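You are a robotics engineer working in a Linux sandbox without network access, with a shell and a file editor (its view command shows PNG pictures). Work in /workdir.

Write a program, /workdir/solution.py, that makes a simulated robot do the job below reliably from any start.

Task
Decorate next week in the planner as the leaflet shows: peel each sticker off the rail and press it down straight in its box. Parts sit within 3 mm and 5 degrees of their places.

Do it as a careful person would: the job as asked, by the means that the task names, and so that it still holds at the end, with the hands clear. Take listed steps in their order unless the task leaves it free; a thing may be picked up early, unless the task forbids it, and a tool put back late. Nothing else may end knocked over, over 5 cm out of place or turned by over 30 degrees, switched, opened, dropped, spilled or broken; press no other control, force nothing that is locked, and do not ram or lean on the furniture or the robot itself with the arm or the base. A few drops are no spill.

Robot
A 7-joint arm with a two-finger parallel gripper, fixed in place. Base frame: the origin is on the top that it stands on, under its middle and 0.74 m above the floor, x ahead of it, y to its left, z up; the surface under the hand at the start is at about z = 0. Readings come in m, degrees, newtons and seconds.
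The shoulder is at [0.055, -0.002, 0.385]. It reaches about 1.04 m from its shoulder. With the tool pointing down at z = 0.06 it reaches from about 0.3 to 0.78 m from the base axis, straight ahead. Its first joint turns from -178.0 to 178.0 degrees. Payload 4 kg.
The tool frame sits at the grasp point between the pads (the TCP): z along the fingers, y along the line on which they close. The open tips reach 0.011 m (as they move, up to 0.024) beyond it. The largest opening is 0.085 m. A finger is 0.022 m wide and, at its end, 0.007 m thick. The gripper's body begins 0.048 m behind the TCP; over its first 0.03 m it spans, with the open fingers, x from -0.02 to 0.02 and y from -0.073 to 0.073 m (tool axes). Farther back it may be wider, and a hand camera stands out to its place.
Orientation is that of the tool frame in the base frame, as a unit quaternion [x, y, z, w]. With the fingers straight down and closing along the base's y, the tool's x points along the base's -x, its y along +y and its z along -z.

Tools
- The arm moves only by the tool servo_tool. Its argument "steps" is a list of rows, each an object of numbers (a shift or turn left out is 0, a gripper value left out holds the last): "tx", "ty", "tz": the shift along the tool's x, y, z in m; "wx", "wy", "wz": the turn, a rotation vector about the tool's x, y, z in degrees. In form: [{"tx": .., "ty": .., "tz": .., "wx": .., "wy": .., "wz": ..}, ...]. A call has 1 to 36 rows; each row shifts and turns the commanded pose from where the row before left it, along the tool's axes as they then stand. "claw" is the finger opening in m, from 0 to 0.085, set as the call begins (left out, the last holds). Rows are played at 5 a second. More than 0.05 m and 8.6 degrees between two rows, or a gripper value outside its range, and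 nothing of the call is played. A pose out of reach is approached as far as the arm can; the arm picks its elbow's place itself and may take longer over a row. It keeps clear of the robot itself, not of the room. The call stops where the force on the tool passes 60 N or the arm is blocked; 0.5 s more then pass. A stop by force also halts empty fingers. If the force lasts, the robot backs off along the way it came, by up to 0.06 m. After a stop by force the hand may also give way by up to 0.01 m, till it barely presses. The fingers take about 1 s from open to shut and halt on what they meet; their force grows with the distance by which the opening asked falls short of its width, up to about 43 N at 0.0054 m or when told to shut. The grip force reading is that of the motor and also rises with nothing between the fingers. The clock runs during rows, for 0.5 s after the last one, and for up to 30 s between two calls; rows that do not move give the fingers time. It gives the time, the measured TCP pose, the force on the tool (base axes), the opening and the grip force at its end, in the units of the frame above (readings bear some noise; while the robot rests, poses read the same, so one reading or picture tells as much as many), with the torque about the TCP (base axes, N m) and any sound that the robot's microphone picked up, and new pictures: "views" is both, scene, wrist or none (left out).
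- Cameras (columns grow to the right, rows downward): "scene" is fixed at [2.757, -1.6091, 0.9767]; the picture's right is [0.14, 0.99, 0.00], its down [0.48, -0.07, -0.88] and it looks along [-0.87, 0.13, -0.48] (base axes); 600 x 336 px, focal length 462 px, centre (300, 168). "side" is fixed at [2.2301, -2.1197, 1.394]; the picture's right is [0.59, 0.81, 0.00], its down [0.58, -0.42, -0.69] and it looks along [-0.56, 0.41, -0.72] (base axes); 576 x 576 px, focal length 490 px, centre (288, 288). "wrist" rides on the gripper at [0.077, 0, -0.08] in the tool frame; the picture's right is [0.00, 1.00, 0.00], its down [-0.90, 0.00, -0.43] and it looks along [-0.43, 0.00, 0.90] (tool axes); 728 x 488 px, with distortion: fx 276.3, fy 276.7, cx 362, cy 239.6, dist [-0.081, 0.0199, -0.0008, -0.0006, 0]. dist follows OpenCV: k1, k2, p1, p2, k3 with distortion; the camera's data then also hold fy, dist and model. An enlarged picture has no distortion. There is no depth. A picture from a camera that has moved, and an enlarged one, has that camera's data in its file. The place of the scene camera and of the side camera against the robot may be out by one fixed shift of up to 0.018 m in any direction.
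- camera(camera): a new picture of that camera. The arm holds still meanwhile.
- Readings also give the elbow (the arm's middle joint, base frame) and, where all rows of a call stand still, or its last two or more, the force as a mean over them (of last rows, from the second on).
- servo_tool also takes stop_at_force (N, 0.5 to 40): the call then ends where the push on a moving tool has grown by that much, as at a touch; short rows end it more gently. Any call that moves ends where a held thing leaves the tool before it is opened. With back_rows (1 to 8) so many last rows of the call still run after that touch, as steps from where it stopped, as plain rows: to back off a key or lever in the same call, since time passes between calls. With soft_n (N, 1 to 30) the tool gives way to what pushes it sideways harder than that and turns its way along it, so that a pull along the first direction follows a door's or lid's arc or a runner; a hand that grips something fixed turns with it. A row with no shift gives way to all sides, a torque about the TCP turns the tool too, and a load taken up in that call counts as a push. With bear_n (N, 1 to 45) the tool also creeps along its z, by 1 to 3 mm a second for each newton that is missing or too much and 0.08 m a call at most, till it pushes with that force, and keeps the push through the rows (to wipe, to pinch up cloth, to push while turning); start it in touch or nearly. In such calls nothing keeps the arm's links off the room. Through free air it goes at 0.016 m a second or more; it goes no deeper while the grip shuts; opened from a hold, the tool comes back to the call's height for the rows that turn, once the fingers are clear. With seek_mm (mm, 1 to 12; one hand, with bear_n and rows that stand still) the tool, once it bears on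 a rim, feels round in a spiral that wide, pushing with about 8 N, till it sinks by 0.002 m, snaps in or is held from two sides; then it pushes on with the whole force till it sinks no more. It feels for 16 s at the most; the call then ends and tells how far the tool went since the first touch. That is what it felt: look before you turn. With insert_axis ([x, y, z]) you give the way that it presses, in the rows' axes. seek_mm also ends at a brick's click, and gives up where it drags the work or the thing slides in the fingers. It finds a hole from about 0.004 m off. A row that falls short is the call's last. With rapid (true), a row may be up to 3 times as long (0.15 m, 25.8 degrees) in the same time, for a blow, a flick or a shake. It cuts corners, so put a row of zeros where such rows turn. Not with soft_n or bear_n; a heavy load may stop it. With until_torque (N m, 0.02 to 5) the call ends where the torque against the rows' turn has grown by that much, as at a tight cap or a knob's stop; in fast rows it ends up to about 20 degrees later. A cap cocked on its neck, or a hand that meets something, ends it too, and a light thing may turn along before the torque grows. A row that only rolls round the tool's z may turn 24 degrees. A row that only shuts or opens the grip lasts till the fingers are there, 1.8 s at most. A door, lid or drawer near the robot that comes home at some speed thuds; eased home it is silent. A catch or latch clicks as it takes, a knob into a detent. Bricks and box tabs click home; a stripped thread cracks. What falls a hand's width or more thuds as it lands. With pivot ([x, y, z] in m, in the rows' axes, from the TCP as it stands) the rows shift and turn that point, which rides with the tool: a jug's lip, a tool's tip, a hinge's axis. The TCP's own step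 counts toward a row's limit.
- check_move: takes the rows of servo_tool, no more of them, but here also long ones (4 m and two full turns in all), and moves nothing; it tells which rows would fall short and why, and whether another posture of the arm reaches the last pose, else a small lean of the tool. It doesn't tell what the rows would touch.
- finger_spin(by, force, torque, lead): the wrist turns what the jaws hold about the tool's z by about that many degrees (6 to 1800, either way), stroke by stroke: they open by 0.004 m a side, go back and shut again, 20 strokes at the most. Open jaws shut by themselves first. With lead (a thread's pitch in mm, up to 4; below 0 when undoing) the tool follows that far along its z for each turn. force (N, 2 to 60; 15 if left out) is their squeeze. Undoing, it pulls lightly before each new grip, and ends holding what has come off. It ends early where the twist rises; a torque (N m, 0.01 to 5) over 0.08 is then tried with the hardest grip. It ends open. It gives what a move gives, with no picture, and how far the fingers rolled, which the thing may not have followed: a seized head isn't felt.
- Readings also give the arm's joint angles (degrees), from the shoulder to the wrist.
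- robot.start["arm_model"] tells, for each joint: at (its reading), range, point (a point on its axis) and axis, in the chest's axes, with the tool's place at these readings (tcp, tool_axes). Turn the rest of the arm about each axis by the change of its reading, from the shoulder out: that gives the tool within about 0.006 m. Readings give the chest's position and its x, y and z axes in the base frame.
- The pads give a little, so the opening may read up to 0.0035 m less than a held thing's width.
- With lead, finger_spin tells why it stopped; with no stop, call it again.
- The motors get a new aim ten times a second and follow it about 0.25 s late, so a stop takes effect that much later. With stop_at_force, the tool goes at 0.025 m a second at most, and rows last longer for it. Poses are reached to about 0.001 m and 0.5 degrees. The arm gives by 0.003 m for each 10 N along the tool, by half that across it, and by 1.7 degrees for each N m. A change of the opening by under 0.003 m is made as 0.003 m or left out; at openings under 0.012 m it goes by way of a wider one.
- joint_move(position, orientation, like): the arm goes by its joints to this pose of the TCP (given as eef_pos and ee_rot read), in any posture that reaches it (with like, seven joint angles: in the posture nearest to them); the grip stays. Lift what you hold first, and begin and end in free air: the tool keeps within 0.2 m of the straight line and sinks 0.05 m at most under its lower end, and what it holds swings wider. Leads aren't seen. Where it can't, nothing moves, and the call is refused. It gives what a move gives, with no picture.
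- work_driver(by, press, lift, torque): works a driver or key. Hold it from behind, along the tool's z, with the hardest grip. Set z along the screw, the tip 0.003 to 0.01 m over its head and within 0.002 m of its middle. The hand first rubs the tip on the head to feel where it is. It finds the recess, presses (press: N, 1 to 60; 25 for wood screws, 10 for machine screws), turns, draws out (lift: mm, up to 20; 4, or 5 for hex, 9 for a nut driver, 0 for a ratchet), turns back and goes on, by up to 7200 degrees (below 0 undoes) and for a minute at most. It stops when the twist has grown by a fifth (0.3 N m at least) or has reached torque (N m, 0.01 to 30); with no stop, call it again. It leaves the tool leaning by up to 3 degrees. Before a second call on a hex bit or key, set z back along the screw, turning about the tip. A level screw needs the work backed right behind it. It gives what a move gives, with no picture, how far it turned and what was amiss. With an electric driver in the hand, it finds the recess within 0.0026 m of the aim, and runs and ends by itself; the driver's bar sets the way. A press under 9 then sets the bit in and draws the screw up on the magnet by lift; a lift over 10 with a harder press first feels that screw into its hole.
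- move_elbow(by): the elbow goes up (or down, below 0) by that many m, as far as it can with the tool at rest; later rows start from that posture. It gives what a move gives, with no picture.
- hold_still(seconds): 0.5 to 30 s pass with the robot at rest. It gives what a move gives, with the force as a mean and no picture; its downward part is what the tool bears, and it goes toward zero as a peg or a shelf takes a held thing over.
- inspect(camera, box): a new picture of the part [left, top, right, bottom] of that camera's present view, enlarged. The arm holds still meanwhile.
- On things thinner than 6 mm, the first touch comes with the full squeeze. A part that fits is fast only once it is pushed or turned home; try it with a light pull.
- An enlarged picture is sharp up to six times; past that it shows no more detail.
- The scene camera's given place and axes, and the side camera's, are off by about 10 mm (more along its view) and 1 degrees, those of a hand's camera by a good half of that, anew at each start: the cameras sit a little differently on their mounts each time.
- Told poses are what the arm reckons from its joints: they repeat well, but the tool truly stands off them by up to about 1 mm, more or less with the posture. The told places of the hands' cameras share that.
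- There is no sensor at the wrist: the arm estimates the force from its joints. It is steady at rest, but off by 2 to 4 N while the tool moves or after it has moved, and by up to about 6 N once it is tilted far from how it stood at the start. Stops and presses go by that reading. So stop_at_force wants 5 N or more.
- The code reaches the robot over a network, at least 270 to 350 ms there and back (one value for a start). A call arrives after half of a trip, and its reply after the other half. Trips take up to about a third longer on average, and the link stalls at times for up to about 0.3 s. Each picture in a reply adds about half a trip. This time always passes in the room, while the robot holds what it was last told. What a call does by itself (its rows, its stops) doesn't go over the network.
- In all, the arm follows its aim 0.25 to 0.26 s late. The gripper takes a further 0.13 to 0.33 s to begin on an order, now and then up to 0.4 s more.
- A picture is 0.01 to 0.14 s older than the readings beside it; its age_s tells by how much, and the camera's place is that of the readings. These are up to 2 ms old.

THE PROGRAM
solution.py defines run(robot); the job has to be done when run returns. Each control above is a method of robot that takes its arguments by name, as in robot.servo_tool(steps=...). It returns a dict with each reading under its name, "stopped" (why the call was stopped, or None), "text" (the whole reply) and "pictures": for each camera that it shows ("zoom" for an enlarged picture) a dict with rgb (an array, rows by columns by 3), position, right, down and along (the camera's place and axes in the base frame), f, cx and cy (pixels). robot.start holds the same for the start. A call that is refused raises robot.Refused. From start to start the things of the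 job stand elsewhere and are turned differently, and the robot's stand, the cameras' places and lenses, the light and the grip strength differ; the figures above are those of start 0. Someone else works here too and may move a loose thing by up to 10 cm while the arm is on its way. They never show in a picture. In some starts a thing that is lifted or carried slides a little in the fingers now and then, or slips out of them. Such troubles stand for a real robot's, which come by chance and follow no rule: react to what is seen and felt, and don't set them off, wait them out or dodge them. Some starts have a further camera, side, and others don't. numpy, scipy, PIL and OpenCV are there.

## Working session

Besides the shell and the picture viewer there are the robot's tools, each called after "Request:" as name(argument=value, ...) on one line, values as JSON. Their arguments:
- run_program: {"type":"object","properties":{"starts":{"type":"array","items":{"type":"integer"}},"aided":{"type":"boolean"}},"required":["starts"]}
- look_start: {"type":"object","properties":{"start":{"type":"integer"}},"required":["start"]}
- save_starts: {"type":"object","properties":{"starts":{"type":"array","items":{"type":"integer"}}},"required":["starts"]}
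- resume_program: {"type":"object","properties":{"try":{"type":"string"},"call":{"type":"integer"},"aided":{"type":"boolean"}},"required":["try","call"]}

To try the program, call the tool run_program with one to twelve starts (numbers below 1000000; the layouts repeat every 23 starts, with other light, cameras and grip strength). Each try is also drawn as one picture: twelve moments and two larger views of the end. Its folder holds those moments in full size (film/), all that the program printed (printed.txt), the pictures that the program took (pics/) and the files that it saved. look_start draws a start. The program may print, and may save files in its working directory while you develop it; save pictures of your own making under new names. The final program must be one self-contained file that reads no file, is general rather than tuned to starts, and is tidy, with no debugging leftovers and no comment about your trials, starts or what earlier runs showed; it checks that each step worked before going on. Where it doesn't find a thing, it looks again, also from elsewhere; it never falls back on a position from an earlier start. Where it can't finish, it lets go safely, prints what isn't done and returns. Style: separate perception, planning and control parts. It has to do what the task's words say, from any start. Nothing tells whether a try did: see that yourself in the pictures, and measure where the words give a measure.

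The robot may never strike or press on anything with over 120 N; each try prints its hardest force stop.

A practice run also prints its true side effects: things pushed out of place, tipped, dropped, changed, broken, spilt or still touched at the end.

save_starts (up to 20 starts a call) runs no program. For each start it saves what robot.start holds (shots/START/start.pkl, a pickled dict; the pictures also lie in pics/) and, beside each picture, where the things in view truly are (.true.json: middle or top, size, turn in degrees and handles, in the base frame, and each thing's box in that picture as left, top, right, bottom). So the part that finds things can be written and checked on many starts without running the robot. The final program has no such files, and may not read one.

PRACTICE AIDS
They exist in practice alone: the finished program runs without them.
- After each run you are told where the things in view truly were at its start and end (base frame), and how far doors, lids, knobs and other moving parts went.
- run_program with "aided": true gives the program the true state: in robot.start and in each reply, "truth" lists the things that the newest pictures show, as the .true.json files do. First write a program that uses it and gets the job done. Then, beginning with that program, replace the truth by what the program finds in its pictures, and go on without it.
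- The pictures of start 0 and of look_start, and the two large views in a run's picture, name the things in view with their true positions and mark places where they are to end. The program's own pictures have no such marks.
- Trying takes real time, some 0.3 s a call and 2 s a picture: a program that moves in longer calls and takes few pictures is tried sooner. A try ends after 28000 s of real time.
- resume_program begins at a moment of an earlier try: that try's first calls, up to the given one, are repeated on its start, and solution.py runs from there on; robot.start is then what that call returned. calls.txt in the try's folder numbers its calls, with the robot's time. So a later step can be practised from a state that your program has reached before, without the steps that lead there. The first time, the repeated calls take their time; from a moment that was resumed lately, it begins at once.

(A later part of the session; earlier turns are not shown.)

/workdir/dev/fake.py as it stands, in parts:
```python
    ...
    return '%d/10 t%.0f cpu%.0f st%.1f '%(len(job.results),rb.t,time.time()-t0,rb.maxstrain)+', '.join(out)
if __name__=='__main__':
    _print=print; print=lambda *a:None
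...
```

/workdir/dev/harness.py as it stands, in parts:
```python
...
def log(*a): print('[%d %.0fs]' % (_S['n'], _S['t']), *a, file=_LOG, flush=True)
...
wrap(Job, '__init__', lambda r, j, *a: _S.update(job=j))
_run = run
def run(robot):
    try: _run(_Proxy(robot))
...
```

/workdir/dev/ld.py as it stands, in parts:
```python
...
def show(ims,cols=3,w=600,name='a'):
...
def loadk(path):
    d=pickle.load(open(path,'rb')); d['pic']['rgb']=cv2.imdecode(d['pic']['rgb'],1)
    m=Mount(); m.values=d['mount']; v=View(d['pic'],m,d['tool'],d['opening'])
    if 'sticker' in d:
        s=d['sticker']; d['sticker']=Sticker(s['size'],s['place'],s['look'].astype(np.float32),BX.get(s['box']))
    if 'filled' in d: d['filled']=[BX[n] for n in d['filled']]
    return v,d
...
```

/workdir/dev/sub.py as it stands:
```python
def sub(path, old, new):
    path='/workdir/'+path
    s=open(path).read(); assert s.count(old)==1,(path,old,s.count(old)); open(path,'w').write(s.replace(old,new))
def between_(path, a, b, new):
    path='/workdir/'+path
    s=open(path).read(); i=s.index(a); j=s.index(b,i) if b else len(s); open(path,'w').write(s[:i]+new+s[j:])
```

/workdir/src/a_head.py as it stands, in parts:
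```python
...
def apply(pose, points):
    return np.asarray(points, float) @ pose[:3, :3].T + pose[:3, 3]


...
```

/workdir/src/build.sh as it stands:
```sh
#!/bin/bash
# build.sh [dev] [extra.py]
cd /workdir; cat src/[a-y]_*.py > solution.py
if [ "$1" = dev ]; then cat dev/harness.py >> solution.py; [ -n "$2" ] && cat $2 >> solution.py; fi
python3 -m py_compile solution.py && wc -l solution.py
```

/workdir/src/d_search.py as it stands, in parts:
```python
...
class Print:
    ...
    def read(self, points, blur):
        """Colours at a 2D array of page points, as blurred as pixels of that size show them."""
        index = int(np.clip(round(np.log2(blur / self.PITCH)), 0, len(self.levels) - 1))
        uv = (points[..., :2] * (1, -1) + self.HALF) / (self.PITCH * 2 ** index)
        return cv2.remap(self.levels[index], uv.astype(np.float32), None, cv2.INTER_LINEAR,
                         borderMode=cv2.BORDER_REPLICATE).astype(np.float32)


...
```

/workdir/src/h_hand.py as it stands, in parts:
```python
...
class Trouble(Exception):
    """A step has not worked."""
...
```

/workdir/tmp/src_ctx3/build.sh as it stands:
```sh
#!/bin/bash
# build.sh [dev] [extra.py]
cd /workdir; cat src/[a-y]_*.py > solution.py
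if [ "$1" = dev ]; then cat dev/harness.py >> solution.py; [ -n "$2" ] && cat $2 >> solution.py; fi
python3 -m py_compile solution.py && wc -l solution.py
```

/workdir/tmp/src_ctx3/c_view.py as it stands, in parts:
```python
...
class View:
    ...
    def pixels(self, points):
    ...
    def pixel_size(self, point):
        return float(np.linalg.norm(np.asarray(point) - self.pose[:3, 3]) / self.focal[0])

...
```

```bash
cd /workdir; python3 - <<'E'
import sys; sys.path.insert(0,'dev')
from sub import *
sub('dev/harness.py',"_run = run\n","CAP = 1e9\ndef _cap(j, *a):\n    if _time.time() - _S['t0'] > CAP: raise Trouble('time cap')\nwrap(Job, 'make_fast', lambda r, j, *a: _cap(j))\n_run = run\n")
E
echo "CAP = 1200" > tmp/x.py; src/build.sh dev tmp/x.py
```

```text
1624 solution.py
```

Request:
run_program(starts=[0,1,2,5,16,18,19,7], aided=true)

```text
start 0: the program ran to its end; ended at 366 s after 181 calls; force stops 0; side effects: none; picture: runs/028_start0/film.png
truly, at the start (base frame, m): blue dotted sticker middle [0.204, -0.238, 0.079], turned 0.0 degrees; yellow sunflower sticker middle [0.265, -0.238, 0.079], turned 0.0 degrees; purple garland sticker middle [0.346, -0.239, 0.079], turned 0.0 degrees; green gingham sticker middle [0.427, -0.238, 0.079], turned 0.0 degrees; black night-flower sticker middle [0.488, -0.238, 0.079], turned 0.0 degrees; teal checklist sticker middle [0.549, -0.238, 0.079], turned 0.0 degrees; red pinstripe sticker middle [0.61, -0.238, 0.079], turned 0.0 degrees; orange striped sticker middle [0.692, -0.239, 0.079], turned 0.0 degrees; pink paw-print sticker middle [0.773, -0.238, 0.079], turned 0.0 degrees; brown leopard sticker middle [0.834, -0.238, 0.079], turned 0.0 degrees; open weekly planner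 middle [0.52, -0.402, 0.024], turned 0.0 degrees; sticker board middle [0.52, -0.36, 0.04], turned 0.0 degrees
truly, at the end (base frame, m): blue dotted sticker middle [0.644, -0.448, 0.02], turned 0.0 degrees; yellow sunflower sticker middle [0.265, -0.238, 0.079], turned 0.0 degrees; purple garland sticker middle [0.346, -0.24, 0.079], turned 0.0 degrees; black night-flower sticker middle [0.489, -0.238, 0.079], turned 0.0 degrees; teal checklist sticker middle [0.55, -0.238, 0.079], turned 0.0 degrees; red pinstripe sticker middle [0.611, -0.238, 0.079], turned 0.0 degrees; orange striped sticker middle [0.692, -0.24, 0.079], turned 0.0 degrees; pink paw-print sticker middle [0.773, -0.238, 0.079], turned 0.0 degrees; brown leopard sticker middle [0.834, -0.238, 0.079], turned 0.0 degrees; open weekly planner middle [0.52, -0.402, 0.024], turned 0.0 degrees; sticker board middle [0.52, -0.36, 0.04], turned 0.0 degrees
SAT row 3: it is not seen in its box
SAT row 3: it is not seen in its box
SAT row 3: the arm does not reach a pose
SAT row 3: the arm does not reach a pose
Stopped: time cap
Not done: NOTES row 1, MON row 2, TUE row 1, WED row 3, THU row 2, FRI row 1, SUN row 2, MON-TUE strip, SAT-SUN strip

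start 1: the program ran to its end; ended at 245 s after 110 calls; force stops 0; side effects: week blue is still touched; picture: runs/028_start1/film.png
truly, at the start (base frame, m): blue dotted sticker middle [0.846, 0.238, 0.079], turned -180.0 degrees; yellow sunflower sticker middle [0.785, 0.238, 0.079], turned -180.0 degrees; purple garland sticker middle [0.704, 0.239, 0.079], turned -180.0 degrees; green gingham sticker middle [0.623, 0.238, 0.079], turned -180.0 degrees; black night-flower sticker middle [0.562, 0.238, 0.079], turned -180.0 degrees; teal checklist sticker middle [0.501, 0.238, 0.079], turned -180.0 degrees; red pinstripe sticker middle [0.44, 0.238, 0.079], turned -180.0 degrees; orange striped sticker middle [0.358, 0.239, 0.079], turned -180.0 degrees; pink paw-print sticker middle [0.277, 0.238, 0.079], turned -180.0 degrees; brown leopard sticker middle [0.216, 0.238, 0.079], turned -180.0 degrees; sticker board middle [0.53, 0.36, 0.04], turned -180.0 degrees; open weekly planner middle [0.53, 0.402, 0.024], turned -180.0 degrees; layout leaflet middle [0.471, -0.022, 0.133], turned -163.0 degrees
truly, at the end (base frame, m): blue dotted sticker middle [0.409, 0.45, 0.208], turned -178.0 degrees; yellow sunflower sticker middle [0.785, 0.238, 0.079], turned 180.0 degrees; purple garland sticker middle [0.704, 0.239, 0.079], turned 180.0 degrees; green gingham sticker middle [0.623, 0.238, 0.079], turned 180.0 degrees; black night-flower sticker middle [0.562, 0.238, 0.079], turned 180.0 degrees; teal checklist sticker middle [0.501, 0.238, 0.079], turned 180.0 degrees; red pinstripe sticker middle [0.44, 0.238, 0.079], turned 180.0 degrees; orange striped sticker middle [0.358, 0.239, 0.079], turned 180.0 degrees; pink paw-print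 sticker middle [0.277, 0.238, 0.079], turned 180.0 degrees; brown leopard sticker middle [0.216, 0.238, 0.079], turned 180.0 degrees; open weekly planner middle [0.53, 0.402, 0.024], turned 180.0 degrees; sticker board middle [0.53, 0.36, 0.04], turned 180.0 degrees
SAT row 3: it is not seen in its box
SAT row 3: it is not seen in its box
SAT row 3: it is not seen in its box
SAT row 3: it is not seen in its box
Stopped: the sticker for SAT row 3 stays in the fingers
Not done: NOTES row 1, MON row 2, TUE row 1, WED row 3, THU row 2, FRI row 1, SAT row 3, SUN row 2, MON-TUE strip, SAT-SUN strip

start 2: the program ran to its end; ended at 474 s after 226 calls; force stops 0; side effects: none; picture: runs/028_start2/film.png
truly, at the start (base frame, m): yellow sunflower sticker middle [0.038, 0.337, 0.079], turned 45.0 degrees; purple garland sticker middle [0.096, 0.394, 0.079], turned 45.0 degrees; green gingham sticker middle [0.152, 0.452, 0.079], turned 45.0 degrees; black night-flower sticker middle [0.196, 0.495, 0.079], turned 45.0 degrees; teal checklist sticker middle [0.239, 0.538, 0.079], turned 45.0 degrees; red pinstripe sticker middle [0.282, 0.582, 0.079], turned 45.0 degrees; orange striped sticker middle [0.34, 0.638, 0.079], turned 45.0 degrees; pink paw-print sticker middle [0.397, 0.696, 0.079], turned 45.0 degrees; brown leopard sticker middle [0.44, 0.74, 0.079], turned 45.0 degrees; open weekly planner middle [0.334, 0.402, 0.024], turned 45.0 degrees; sticker board middle [0.304, 0.431, 0.04], turned 45.0 degrees
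truly, at the end (base frame, m): blue dotted sticker middle [0.453, 0.458, 0.02], turned 44.0 degrees; yellow sunflower sticker middle [0.239, 0.322, 0.02], turned 45.0 degrees; purple garland sticker middle [0.096, 0.394, 0.079], turned 45.0 degrees; green gingham sticker middle [0.335, 0.341, 0.02], turned 45.0 degrees; black night-flower sticker middle [0.358, 0.44, 0.02], turned 45.0 degrees; teal checklist sticker middle [0.239, 0.539, 0.079], turned 45.0 degrees; red pinstripe sticker middle [0.282, 0.582, 0.079], turned 45.0 degrees; orange striped sticker middle [0.34, 0.638, 0.079], turned 45.0 degrees; pink paw-print sticker middle [0.397, 0.697, 0.079], turned 45.0 degrees; brown leopard sticker middle [0.44, 0.74, 0.079], turned 45.0 degrees; open weekly planner middle [0.335, 0.402, 0.024], turned 45.0 degrees; sticker board middle [0.304, 0.432, 0.04], turned 45.0 degrees; layout leaflet middle [0.068, 0.656, 0.133], turned 44.0 degrees
SAT row 3: the arm does not reach a pose
Stopped: time cap
Not done: TUE row 1, FRI row 1, SUN row 2, MON-TUE strip, SAT-SUN strip

start 5: the program ran to its end; ended at 644 s after 338 calls; force stops 0; side effects: none; picture: runs/028_start5/film.png
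truly, at the start (base frame, m): blue dotted sticker middle [0.204, -0.188, 0.079], turned 0.0 degrees; yellow sunflower sticker middle [0.265, -0.188, 0.079], turned 0.0 degrees; purple garland sticker middle [0.346, -0.19, 0.079], turned 0.0 degrees; green gingham sticker middle [0.427, -0.188, 0.079], turned 0.0 degrees; black night-flower sticker middle [0.488, -0.188, 0.079], turned 0.0 degrees; teal checklist sticker middle [0.549, -0.188, 0.079], turned 0.0 degrees; red pinstripe sticker middle [0.61, -0.188, 0.079], turned 0.0 degrees; orange striped sticker middle [0.692, -0.19, 0.079], turned 0.0 degrees; pink paw-print sticker middle [0.773, -0.188, 0.079], turned 0.0 degrees; brown leopard sticker middle [0.834, -0.188, 0.079], turned 0.0 degrees; layout leaflet middle [0.543, -0.003, 0.133], turned -3.0 degrees; sticker board middle [0.52, -0.31, 0.04], turned 0.0 degrees; open weekly planner middle [0.52, -0.352, 0.024], turned 0.0 degrees
truly, at the end (base frame, m): blue dotted sticker middle [0.204, -0.188, 0.079], turned 0.0 degrees; yellow sunflower sticker middle [0.396, -0.342, 0.02], turned 0.0 degrees; purple garland sticker middle [0.346, -0.19, 0.079], turned 0.0 degrees; green gingham sticker middle [0.477, -0.396, 0.02], turned 0.0 degrees; black night-flower sticker middle [0.563, -0.343, 0.02], turned 0.0 degrees; teal checklist sticker middle [0.645, -0.397, 0.02], turned 0.0 degrees; red pinstripe sticker middle [0.611, -0.189, 0.079], turned 0.0 degrees; orange striped sticker middle [0.692, -0.19, 0.079], turned 0.0 degrees; pink paw-print sticker middle [0.773, -0.189, 0.079], turned 0.0 degrees; brown leopard sticker middle [0.834, -0.189, 0.079], turned 0.0 degrees; open weekly planner middle [0.52, -0.353, 0.024], turned 0.0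 degrees; sticker board middle [0.52, -0.31, 0.04], turned 0.0 degrees; layout leaflet middle [0.543, -0.003, 0.133], turned -3.0 degrees
THU row 2: the arm does not reach a pose
SAT row 3: the arm does not reach a pose
SAT row 3: it does not stay in its box
Stopped: time cap
Not done: TUE row 1, FRI row 1, SUN row 2, MON-TUE strip, SAT-SUN strip

start 16: the program ran to its end; ended at 581 s after 285 calls; force stops 0; side effects: none; picture: runs/028_start16/film.png
truly, at the start (base frame, m): blue dotted sticker middle [0.204, 0.212, 0.079], turned 0.0 degrees; yellow sunflower sticker middle [0.265, 0.212, 0.079], turned 0.0 degrees; purple garland sticker middle [0.346, 0.21, 0.079], turned 0.0 degrees; green gingham sticker middle [0.428, 0.212, 0.079], turned 0.0 degrees; black night-flower sticker middle [0.489, 0.212, 0.079], turned 0.0 degrees; teal checklist sticker middle [0.55, 0.212, 0.079], turned 0.0 degrees; red pinstripe sticker middle [0.611, 0.212, 0.079], turned 0.0 degrees; orange striped sticker middle [0.692, 0.21, 0.079], turned 0.0 degrees; pink paw-print sticker middle [0.773, 0.212, 0.079], turned 0.0 degrees; brown leopard sticker middle [0.834, 0.212, 0.079], turned 0.0 degrees; layout leaflet middle [0.4, 0.465, 0.133], turned -12.0 degrees; sticker board middle [0.52, 0.09, 0.04], turned 0.0 degrees; open weekly planner middle [0.52, 0.048, 0.024], turned 0.0 degrees
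truly, at the end (base frame, m): blue dotted sticker middle [0.645, 0.003, 0.02], turned -1.0 degrees; yellow sunflower sticker middle [0.396, 0.056, 0.02], turned -1.0 degrees; purple garland sticker middle [0.347, 0.21, 0.079], turned 0.0 degrees; green gingham sticker middle [0.478, 0.002, 0.02], turned 1.0 degrees; black night-flower sticker middle [0.489, 0.212, 0.079], turned 0.0 degrees; teal checklist sticker middle [0.55, 0.212, 0.079], turned 0.0 degrees; red pinstripe sticker middle [0.611, 0.212, 0.079], turned 0.0 degrees; orange striped sticker middle [0.692, 0.21, 0.079], turned 0.0 degrees; pink paw-print sticker middle [0.773, 0.212, 0.079], turned 0.0 degrees; brown leopard sticker middle [0.834, 0.212, 0.079], turned 0.0 degrees; open weekly planner middle [0.521, 0.046, 0.024], turned 0.0 degrees; sticker board middle [0.52, 0.09, 0.04], turned 0.0 degrees
WED row 3: the arm does not reach a pose
WED row 3: the arm does not reach a pose
WED row 3: the arm does not reach a pose
WED row 3: the arm does not reach a pose
Stopped: time cap
Not done: NOTES row 1, TUE row 1, THU row 2, FRI row 1, SUN row 2, MON-TUE strip, SAT-SUN strip

start 18: the program ran to its end; ended at 499 s after 249 calls; force stops 0; side effects: none; picture: runs/028_start18/film.png
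truly, at the start (base frame, m): blue dotted sticker middle [-0.006, 0.294, 0.079], turned 45.0 degrees; yellow sunflower sticker middle [0.038, 0.337, 0.079], turned 45.0 degrees; purple garland sticker middle [0.096, 0.394, 0.079], turned 45.0 degrees; green gingham sticker middle [0.152, 0.452, 0.079], turned 45.0 degrees; black night-flower sticker middle [0.196, 0.495, 0.079], turned 45.0 degrees; teal checklist sticker middle [0.239, 0.538, 0.079], turned 45.0 degrees; red pinstripe sticker middle [0.282, 0.582, 0.079], turned 45.0 degrees; orange striped sticker middle [0.34, 0.638, 0.079], turned 45.0 degrees; pink paw-print sticker middle [0.397, 0.696, 0.079], turned 45.0 degrees; brown leopard sticker middle [0.44, 0.74, 0.079], turned 45.0 degrees; layout leaflet middle [0.105, 0.652, 0.133], turned 48.0 degrees; sticker board middle [0.304, 0.431, 0.04], turned 45.0 degrees
truly, at the end (base frame, m): blue dotted sticker middle [0.454, 0.457, 0.02], turned 46.0 degrees; yellow sunflower sticker middle [0.244, 0.314, 0.02], turned 46.0 degrees; purple garland sticker middle [0.096, 0.394, 0.079], turned 45.0 degrees; green gingham sticker middle [0.153, 0.452, 0.079], turned 45.0 degrees; black night-flower sticker middle [0.196, 0.495, 0.079], turned 45.0 degrees; teal checklist sticker middle [0.239, 0.539, 0.079], turned 45.0 degrees; red pinstripe sticker middle [0.282, 0.582, 0.079], turned 45.0 degrees; orange striped sticker middle [0.34, 0.638, 0.079], turned 45.0 degrees; pink paw-print sticker middle [0.397, 0.697, 0.079], turned 45.0 degrees; brown leopard sticker middle [0.44, 0.74, 0.079], turned 45.0 degrees; open weekly planner middle [0.337, 0.397, 0.024], turned 47.0 degrees; sticker board middle [0.304, 0.432, 0.04], turned 45.0 degrees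; layout leaflet middle [0.105, 0.652, 0.133], turned 48.0 degrees
SAT row 3: the arm does not reach a pose
MON row 2: the arm does not reach a pose
MON row 2: the arm does not reach a pose
MON row 2: the arm does not reach a pose
MON row 2: the arm does not reach a pose
Stopped: time cap
Not done: NOTES row 1, TUE row 1, WED row 3, THU row 2, FRI row 1, SUN row 2, MON-TUE strip, SAT-SUN strip

start 19: the program ran to its end; ended at 321 s after 159 calls; force stops 0; side effects: week blue is still touched; picture: runs/028_start19/film.png
truly, at the start (base frame, m): blue dotted sticker middle [0.288, 0.204, 0.079], turned 90.0 degrees; yellow sunflower sticker middle [0.288, 0.265, 0.079], turned 90.0 degrees; purple garland sticker middle [0.289, 0.346, 0.079], turned 90.0 degrees; green gingham sticker middle [0.288, 0.427, 0.079], turned 90.0 degrees; black night-flower sticker middle [0.288, 0.488, 0.079], turned 90.0 degrees; teal checklist sticker middle [0.288, 0.549, 0.079], turned 90.0 degrees; red pinstripe sticker middle [0.288, 0.61, 0.079], turned 90.0 degrees; orange striped sticker middle [0.289, 0.692, 0.079], turned 90.0 degrees; pink paw-print sticker middle [0.288, 0.773, 0.079], turned 90.0 degrees; brown leopard sticker middle [0.288, 0.834, 0.079], turned 90.0 degrees; open weekly planner middle [0.452, 0.52, 0.024], turned 90.0 degrees; sticker board middle [0.41, 0.52, 0.04], turned 90.0 degrees
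truly, at the end (base frame, m): blue dotted sticker middle [0.503, 0.639, 0.205], turned 88.0 degrees; yellow sunflower sticker middle [0.288, 0.265, 0.079], turned 90.0 degrees; purple garland sticker middle [0.289, 0.346, 0.079], turned 90.0 degrees; green gingham sticker middle [0.288, 0.428, 0.079], turned 90.0 degrees; black night-flower sticker middle [0.288, 0.489, 0.079], turned 90.0 degrees; teal checklist sticker middle [0.288, 0.55, 0.079], turned 90.0 degrees; red pinstripe sticker middle [0.288, 0.611, 0.079], turned 90.0 degrees; orange striped sticker middle [0.289, 0.692, 0.079], turned 90.0 degrees; pink paw-print sticker middle [0.288, 0.773, 0.079], turned 90.0 degrees; brown leopard sticker middle [0.288, 0.834, 0.079], turned 90.0 degrees; open weekly planner middle [0.452, 0.52, 0.024], turned 90.0 degrees; sticker board middle [0.41, 0.52, 0.04], turned 90.0 degrees
SAT row 3: it is not seen in its box
SAT row 3: it is not seen in its box
SAT row 3: the arm does not reach a pose
SAT row 3: the arm does not reach a pose
Stopped: the sticker for SAT row 3 stays in the fingers
Not done: NOTES row 1, MON row 2, TUE row 1, WED row 3, THU row 2, FRI row 1, SAT row 3, SUN row 2, MON-TUE strip, SAT-SUN strip

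start 7: the program ran to its end; ended at 294 s after 127 calls; force stops 0; side effects: week blue is still touched; week blue does not stay where it was left; picture: runs/028_start7/film.png
truly, at the start (base frame, m): blue dotted sticker middle [0.846, 0.238, 0.079], turned -180.0 degrees; yellow sunflower sticker middle [0.785, 0.238, 0.079], turned -180.0 degrees; purple garland sticker middle [0.704, 0.239, 0.079], turned -180.0 degrees; green gingham sticker middle [0.623, 0.238, 0.079], turned -180.0 degrees; black night-flower sticker middle [0.562, 0.238, 0.079], turned -180.0 degrees; teal checklist sticker middle [0.501, 0.238, 0.079], turned -180.0 degrees; red pinstripe sticker middle [0.44, 0.238, 0.079], turned -180.0 degrees; orange striped sticker middle [0.358, 0.239, 0.079], turned -180.0 degrees; pink paw-print sticker middle [0.277, 0.238, 0.079], turned -180.0 degrees; brown leopard sticker middle [0.216, 0.238, 0.079], turned -180.0 degrees; layout leaflet middle [0.648, -0.019, 0.133], turned -160.0 degrees; sticker board middle [0.53, 0.36, 0.04], turned -180.0 degrees; open weekly planner middle [0.53, 0.402, 0.024], turned -180.0 degrees
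truly, at the end (base frame, m): blue dotted sticker middle [0.412, 0.457, 0.206], turned 161.0 degrees; yellow sunflower sticker middle [0.785, 0.238, 0.079], turned 180.0 degrees; purple garland sticker middle [0.704, 0.239, 0.079], turned 180.0 degrees; green gingham sticker middle [0.623, 0.238, 0.079], turned 180.0 degrees; black night-flower sticker middle [0.562, 0.238, 0.079], turned 180.0 degrees; teal checklist sticker middle [0.501, 0.238, 0.079], turned 180.0 degrees; red pinstripe sticker middle [0.44, 0.238, 0.079], turned 180.0 degrees; orange striped sticker middle [0.358, 0.239, 0.079], turned 180.0 degrees; pink paw-print sticker middle [0.277, 0.238, 0.079], turned 180.0 degrees; brown leopard sticker middle [0.216, 0.238, 0.079], turned 180.0 degrees; open weekly planner middle [0.53, 0.402, 0.024], turned 180.0 degrees; sticker board middle [0.53, 0.36, 0.04], turned 180.0 degrees
SAT row 3: it is not seen in its box
SAT row 3: the planner is not where it was
SAT row 3: the planner is not where it was
SAT row 3: the planner is not where it was
Stopped: the sticker for SAT row 3 stays in the fingers
Not done: MON row 2, TUE row 1, WED row 3, THU row 2, FRI row 1, SAT row 3, SUN row 2, MON-TUE strip, SAT-SUN strip
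```

```bash
cd /workdir; cat > dev/lg.sh <<'E'
#!/bin/bash
sed -n '/=====/,$p' $1/log.txt | grep -v "still True\|peeled gap\|guess\| planner (\|\] rail \|assign\|\] spot\|on rail (" | sed 's/tilt /t/; s/^\[\([0-9]*\) [0-9]*s\]/\1/; s/-0\.0\b/0/g; s/\b0\.0\b/0/g; s/\.0\b//g; s/\. / /g; s/\.\]/]/g; s/ tilts / /; s/ | / /g; s/  */ /g; s/ TRUE.*//; s/ pg (\([^ ]*\) \([^ ]*\) [^)]*)/ pg \1 \2/' | cut -c1-130
E
dev/lg.sh runs/028_start0; echo; dev/lg.sh runs/028_start16 | head -50
```

```text
25 ===== blue real 73
25 plan 0/45 side 1 35/68 [-100 64 0 99 -37 80 105]
43 hover 0.48 None T(1.4 6.3 12.3 0) t31 z26 pg 0.1 0 0.71 lag 0.4 
43 TROUBLE it is not seen in its box
52 plan 0/45 side 1 35/68 [-56 66 0 61 119 -58 -96]
54 REFUSED joint_move it found no way there; nothing moved
62 hover 0.59 (-0.6 5.1 0 -10.4) T(2.4 6.1 12.3 0) t30 z26 pg -0.2 -0.1 0.71 lag 0.3 
64 hover 0.55 (2.4 -1.2 0 6) T(3.5 2.1 12.3 11) t29 z25 pg -0.1 0 0.73 lag -0.4 
66 hover 0.42 None T(1.6 2.2 12.3 4.9) t28 z26 pg -0.1 -0.1 0.72 lag -0.1 
66 TROUBLE it is not seen in its box
72 REFUSED joint_move it found no way there; nothing moved
78 plan 0/45 side 1 35/68 [-56 66 0 61 119 -57 -96]
80 REFUSED joint_move it found no way there; nothing moved
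88 hover 0.66 (1.1 3.6 0 -7.6) T(4.6 6.1 12.4 1) t29 z26 pg -0.1 -0.1 0.72 lag 0.2 
90 hover 0.64 (2.9 -0.8 0 6.4) T(3.8 3.2 12.4 7.9) t29 z25 pg -0.2 -0.1 0.72 lag 0.1 
92 hover 0.70 (-0.2 -0.7 0 0.4) T(0.6 4.1 11.2 2) t28 z25 pg 0.2 0.1 0.71 lag -0.8 
94 hover 0.67 (-1.5 0.1 0 -3.2) T(0.5 4.1 11.2 2) t28 z25 pg 0.1 0 0.71 lag -0.5 
96 hover 0.73 (1.2 0.4 0 2.8) T(2.4 5.1 11.2 5) t28 z25 pg 0.1 0 0.71 lag -0.1 
98 seat0 0.81 (2 1.3 0 2.4) T(2.3 4.2 7.3 4) t4 z16 pg 0.1 -0.1 0.72 lag 4.5 
102 hover 0.70 (1.6 -1.4 0 0) T(2.4 3.1 12.3 2) t29 z25 pg -0.1 0 0.72 lag -0.3 
104 hover 0.63 (-1.9 3.2 0 -7.6) T(1.4 5.4 12.8 2) t30 z26 pg 0 -0.3 0.72 lag 0.8 
106 hover 0.70 (1.9 -1 0 7.6) T(2.7 3.1 12.2 10) t29 z25 pg -0.2 0.3 0.74 lag -0.3 
108 hover 0.68 (-0.3 -0.7 0 -4) T(2.6 3.2 12.4 2) t30 z26 pg 0.1 -0.1 0.73 lag 0.2 
110 hover 0.74 (1.1 -0.6 0 5.6) T(1.5 3.9 12.2 6) t29 z26 pg 0.1 0.3 0.73 lag -0.4 
112 seat0 0.79 (1.2 -1 0 1.2) T(1.5 3.2 7.4 1) t0 z15 pg 0 -0.4 0.73 lag 3.2 
114 seat3 0.83 (1.4 2.3 0 0.8) T(1.5 4.3 6.3 0) t5 z14 pg 0 0 0.72 lag 0 
117 TROUBLE the arm does not reach a pose
120 TROUBLE the arm does not reach a pose
124 REFUSED joint_move it found no way there; nothing moved
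130 plan 0/45 side 1 35/68 [-56 66 0 61 119 -57 -96]
132 REFUSED joint_move it found no way there; nothing moved
140 hover 0.81 (7.6 2.2 0 -2) T(8.4 7.3 10.1 0) t25 z23 pg 0.2 0 0.64 lag 0 
142 hover 0.76 (0.5 0.5 0 -0.4) T(1.3 5.5 10.3 2) t26 z23 pg 0.1 -0.2 0.73 lag -0.1 
144 hover 0.76 (0.5 0.5 0 -0.8) T(1.4 5.4 10.3 2) t26 z23 pg -0.1 0.1 0.72 lag 0 
146 hover 0.77 (-0.5 -0.5 0 1.2) T(0.6 4.3 10.1 2) t26 z23 pg -0.1 0 0.73 lag 0 
148 hover 0.77 (0 0.2 0 0.4) T(0.5 5.4 10.4 2) t26 z23 pg 0 -0.1 0.74 lag 0.5 
150 seat0 0.82 (1.5 -0.7 0 0.4) T(2.6 3.2 6.2 0) t0 z15 pg 0 0.2 0.74 lag 5.7 
154 hover 0.78 (1 -0.5 0 0) T(1.6 4.7 11.1 1) t25 z23 pg -0.1 -0.4 0.73 lag -0.8 
156 hover 0.78 (0.8 0.2 0 0) T(0.5 4.4 11.2 0) t26 z24 pg 0.1 0.3 0.73 lag 0 
158 hover 0.78 (0.5 0.2 0 -0.4) T(0.5 4.4 11.2 0) t26 z24 pg 0 0 0.72 lag -0.1 
160 seat0 0.82 (-0.2 -1.5 0 0) T(0.3 2.5 7.4 0) t0 z15 pg 0.2 -0.2 0.74 lag 5.3 
162 seat5 0.78 (-0.4 -1.5 0 0) T(0.5 1.6 6.2 0) t0 z14 pg -0.2 -0.1 0.72 lag 0 
164 seat13 0.72 (0.3 -1.2 0 0.4) T(0.5 -0.3 5.2 0) t8 z13 pg 0 0 0.65 lag 0.2 
166 TROUBLE the arm does not reach a pose
170 lies 0.91 (-0.3 -1.5 0 0) T(1 -2 -0.2 0.1) t0 z0 pg -0.5 -0.3 0.79 lag 0.5
179 lies 0.91 (-0.2 -1.5 0 0) T(1.1 -2.1 -0.4 0) t0 z0 pg -0.1 0.1 0.81 lag 1.2
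179 presses 1/4.5/8 -0.3/3.2/4 2.2/5.7/8 1.8/5.3/7 -1/6.7/11 -0.9/6.8/11 -1.1/6.6/8 -1.2/6.5/8 -1.1/6.6/8 -0.9/6.8/8
179 TROUBLE time cap
181 end real 1396

28 ===== blue real 83
28 plan 0/-18 side -1 18/68 [-25 71 1 131 128 -58 103]
49 hover 0.82 (-0.2 0 0 0.8) T(-0.7 7.3 11.7 0.1) t27 z24 pg 0.2 0.1 0.84 lag 0.3 
51 seat0 0.83 (0 1.3 0 0) T(-1 6.2 7.7 0.1) t3 z16 pg 0.3 0.1 0.83 lag 4.2 
53 seat5 0.88 (-1.8 2 0 0) T(-1.9 5.3 6.8 -0.9) t4 z13 pg -0.1 -0.1 0.82 lag 0 
57 hover 0.83 (-1.5 -0.7 0 -0.8) T(-1.7 6.9 12.4 -0.6) t31 z26 pg -0.3 -1.6 0.82 lag -0.2 
59 hover 0.83 (0 0 0 -0.4) T(0.2 7.1 12.7 -0.6) t30 z26 pg 0.1 -0.2 0.82 lag -0.7 
61 seat0 0.85 (0.2 1 0 0) T(0.6 6.8 7.6 -0.6) t0 z15 pg -0.4 0.3 0.82 lag 2.3 
63 seat5 0.84 (0.3 1.3 0 0) T(0.5 4.6 6.6 -0.6) t0 z13 pg 0.1 0.1 0.83 lag 0 
65 seat13 0.79 (0.2 1.3 0 0) T(0.5 3.7 5.6 -0.6) t0 z12 pg -0.1 0 0.83 lag 0.8 
72 lies 0.91 (0 0.8 0 -0.8) T(-0.1 2 -0.1 -0.6) t0 z0 pg 0.6 -0.4 0.82 lag -0.1
81 lies 0.92 (0 0.8 0 -0.4) T(-0.3 1.9 0 -0.6) t0 z0 pg 0.2 0.1 0.85 lag 0.4
81 presses 0.7/4.2/8 -1.2/2.3/6 -0.4/7.3/15 -0.5/7.2/15 -0.5/7.2/16 -0.5/7.2/16 -0.5/7.2/16 -0.4/7.3/18
81 ===== yellow real 363
81 plan 0/-25 side -1 35/68 [ -11 56 0 124 -49 59 -106]
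98 hover 0.82 (0.7 0.5 0 1.6) T(-0.1 7 11.8 0.3) t26 z23 pg 0.1 -0.4 0.70 lag 0.2 
100 hover 0.82 (-0.3 -0.5 0 -0.4) T(-0.4 6.8 11.6 -1.6) t26 z24 pg 0.3 0.2 0.71 lag 0.7 
102 seat0 0.84 (-0.5 0.3 0 -0.4) T(-0.3 6.8 7.9 -0.7) t0 z15 pg -0.1 0 0.70 lag 3.8 
104 seat4 0.83 (-0.5 0.3 0 -0.8) T(-0.1 3.8 6.6 -1.7) t7 z14 pg -0.2 0 0.71 lag 0 
106 seat13 0.76 (-0.5 0.5 0 0) T(-0.1 3 6.7 -0.7) t19 z14 pg 0 -0.2 0.71 lag 0.8 
111 lies 0.96 (-0.7 0 0 -1.2) T(-0.4 1.9 -0.2 -0.6) t0 z0 pg 0.3 0 0.82 lag 0.1
120 lies 0.96 (-0.7 0 0 -1.2) T(-0.4 1.9 -0.2 -0.6) t0 z0 pg 0.1 0 0.82 lag 1.1
120 presses 0.3/3.8/11 -0.5/7.2/21 -0.4/7.3/21 -0.6/7.1/21 -0.5/7.2/19 -0.6/7.1/19 -0.6/7.1/20
120 ===== green real 583
120 plan 0/0 side 1 35/68 [-14 53 0 119 -72 57 82]
137 hover 0.83 (-0.5 0 0 0) T(-1.3 6.7 11.5 0.4) t28 z24 pg -0.1 -0.2 0.82 lag 0.3 
139 seat0 0.85 (0.3 0.8 0 0.4) T(-0.4 6.9 7.8 0.4) t0 z15 pg 0.1 -0.1 0.80 lag 3.7 
141 seat4 0.86 (0.2 1.3 0 0.4) T(-0.3 5.9 6.6 0.4) t1 z14 pg -0.1 -0.1 0.80 lag 0 
143 seat13 0.80 (-0.3 1.8 0 -1.2) T(-0.3 3.9 5.7 0.4) t9 z13 pg 0 0 0.79 lag 0 
147 hover 0.88 (-0.5 -2.7 0 -0.4) T(-1.4 4.9 11.7 -0.6) t30 z23 pg 0 0 0.82 lag -2.4 
150 hover 0.87 (-0.5 1.5 0 0) T(-0.3 8.2 11.5 0.4) t27 z24 pg -0.1 -0.3 0.81 lag -1.8 
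152 hover 0.83 (0.7 -0.5 0 0) T(0.8 7 11.5 0.4) t27 z24 pg -0.1 0.2 0.81 lag -1.8 
154 hover 0.83 (-0.2 0.5 0 0) T(-0.4 7 11.6 0.4) t27 z24 pg 0.2 0 0.82 lag -1.8 
156 seat0 0.85 (-1.3 1.5 0 0.4) T(-0.5 6 7.6 0.4) t2 z16 pg 0.1 0 0.79 lag 2 
158 seat5 0.78 (-0.7 1 0 -0.4) T(-0.2 5 8.5 0.4) t16 z17 pg -0.2 0 0.78 lag 0 
160 seat13 0.68 (-1.4 1.8 0 -3.2) T(-0.3 4 7.4 0.4) t24 z17 pg 0 0 0.75 lag 0.3 
163 TROUBLE the arm does not reach a pose
166 TROUBLE the arm does not reach a pose
172 plan 0/0 side 1 35/68 [-15 39 0 109 -32 43 41]
179 hover 0.80 (-2.2 -4.2 0 -0.4) T(-1.4 2.9 14.5 0.3) t37 z30 pg 0 -0.2 0.82 lag -0.6 
181 hover 0.73 (-0.2 0.3 0 -0.8) T(0.6 6.7 14.5 0.3) t37 z30 pg 0 0.2 0.81 lag -0.4 
183 hover 0.73 (-0.3 0 0 0) T(0.7 6.9 14.5 1.3) t37 z30 pg -0.1 -0.2 0.82 lag -0.4 
187 seat0 0.85 (1.2 1.3 0 0.8) T(1.5 6.8 7.6 1.3) t3 z16 pg 0.2 0 0.76 lag 3.6 
191 hover 0.72 (-0.5 0 0 0) T(-0.7 6.9 14.4 1.3) t38 z30 pg 0.2 0 0.82 lag -0.2 
195 seat0 0.87 (0.7 1.8 0 0.4) T(0.1 7.8 7.5 1.2) t3 z16 pg 0.2 0.1 0.76 lag 3.2 
197 seat5 0.82 (0.6 2 0 0) T(0.3 6.7 8.4 1.2) t15 z18 pg -0.1 0 0.75 lag 0 
200 TROUBLE the arm does not reach a pose
203 TROUBLE the arm does not reach a pose
209 plan 0/0 side 1 35/68 [-15 39 0 109 -32 43 41]
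216 hover 0.82 (-2.9 -3.5 0 0) T(-2.9 3.7 14.6 0.2) t37 z30 pg 0.1 0.1 0.82 lag 0.5 
```

```bash
cd /workdir/dev; cat > t36.py <<'E'
exec(open('ld.py').read())
def crop(f):
    v,d=loadk(f); s=d['sticker']; B=d['page']@s.box.place
    c=v.pixels(B[:3,3]); h=0.05/v.pixel_size(B[:3,3]); k=150/h; o=c-h
    im=v.rgb.copy(); im[v.clear==0]=im[v.clear==0]*0.8+np.array([50,0,0])
    im=cv2.warpAffine(im,np.array([[k,0,-k*o[0]],[0,k,-k*o[1]]]),(300,300),flags=cv2.INTER_CUBIC)
    q=(v.pixels(apply(B,[(x*s.size[0]/2,y*s.size[1]/2,0) for x,y in((-1,-1),(1,-1),(1,1),(-1,1))]))-o)*k
    for p in q: cv2.circle(im,tuple(np.round(p).astype(int)),2,(0,255,0),-1)
    cv2.putText(im,f.split('runs/')[1][4:-4].replace('start',''),(3,14),0,0.5,(255,0,255))
    return im
if __name__=='__main__':
    show([crop(glob.glob('../runs/%s*.pkl'%a)[0]) for a in sys.argv[1:]],4,300)
E
python3 t36.py 028_start0/043 028_start0/062 028_start0/148 028_start0/160 $(cd ../runs; ls 028_start1/*hover* | head -1 | cut -c1-14) $(cd ../runs; ls 028_start19/*hover* | head -1| cut -c1-15) $(cd ../runs; ls 028_start7/*hover* | head -1| cut -c1-14) 028_start16/049; cd ..; sed -n '135,150p' runs/028_start16/mycalls.txt | cut -c1-120
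```

```text
135 servo_tool 8 sim 307.7 at 644.7 took 9.7 cpu 30.9 [0.4771, -0.0147, 0.0582] [2.4, 0.0, 1.6] 0.0005 
136 servo_tool 1 sim 308.8 at 654.5 took 5.9 cpu 30.9 [0.4771, -0.0146, 0.0584] [1.8, 0.1, 1.5] 0.0005 
137 camera 0 sim 308.8 at 660.4 took 3.2 cpu 30.9 None None None 
138 servo_tool 8 sim 312.5 at 664.3 took 19.2 cpu 31.7 [0.4782, -0.016, 0.0483] [-0.6, 0.7, 9.1] 0.0005 
139 camera 0 sim 312.5 at 683.5 took 3.4 cpu 31.7 None None None 
140 servo_tool 3 sim 315.5 at 687.6 took 13.6 cpu 32.4 [0.4782, -0.0157, 0.0472] [0.1, 0.2, 2.7] 0.004 
141 camera 0 sim 315.5 at 701.2 took 2.9 cpu 32.4 None None None 
142 servo_tool 3 sim 318.8 at 704.8 took 7.9 cpu 33.1 [0.4783, -0.0157, 0.0472] [0.1, 0.2, 2.8] 0.0127 
143 camera 0 sim 318.8 at 712.7 took 3.2 cpu 33.1 None None None 
144 servo_tool 3 sim 322.0 at 716.6 took 10.9 cpu 33.8 [0.4783, -0.0153, 0.0473] [-0.2, 2.1, 3.0] 0.0005 
145 servo_tool 6 sim 324.1 at 727.4 took 12.2 cpu 33.8 [0.4769, -0.0158, 0.0559] [0.3, -0.1, 0.9] 0.0005 
146 servo_tool 1 sim 325.1 at 739.6 took 6.9 cpu 33.8 [0.4769, -0.0159, 0.0557] [0.4, -0.5, 0.9] 0.0005 
147 camera 0 sim 325.1 at 746.5 took 4.4 cpu 33.8 None None None 
148 servo_tool 1 sim 327.5 at 751.6 took 11.9 cpu 34.4 [0.4772, -0.0145, 0.0567] [-1.7, -2.6, 3.4] 0.0005 
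149 servo_tool 5 sim 329.4 at 763.5 took 10.7 cpu 34.4 [0.478, -0.0128, 0.0563] [1.1, 0.0, 1.7] 0.0005 
150 camera 0 sim 329.4 at 774.2 took 3.6 cpu 34.5 None None None 
```

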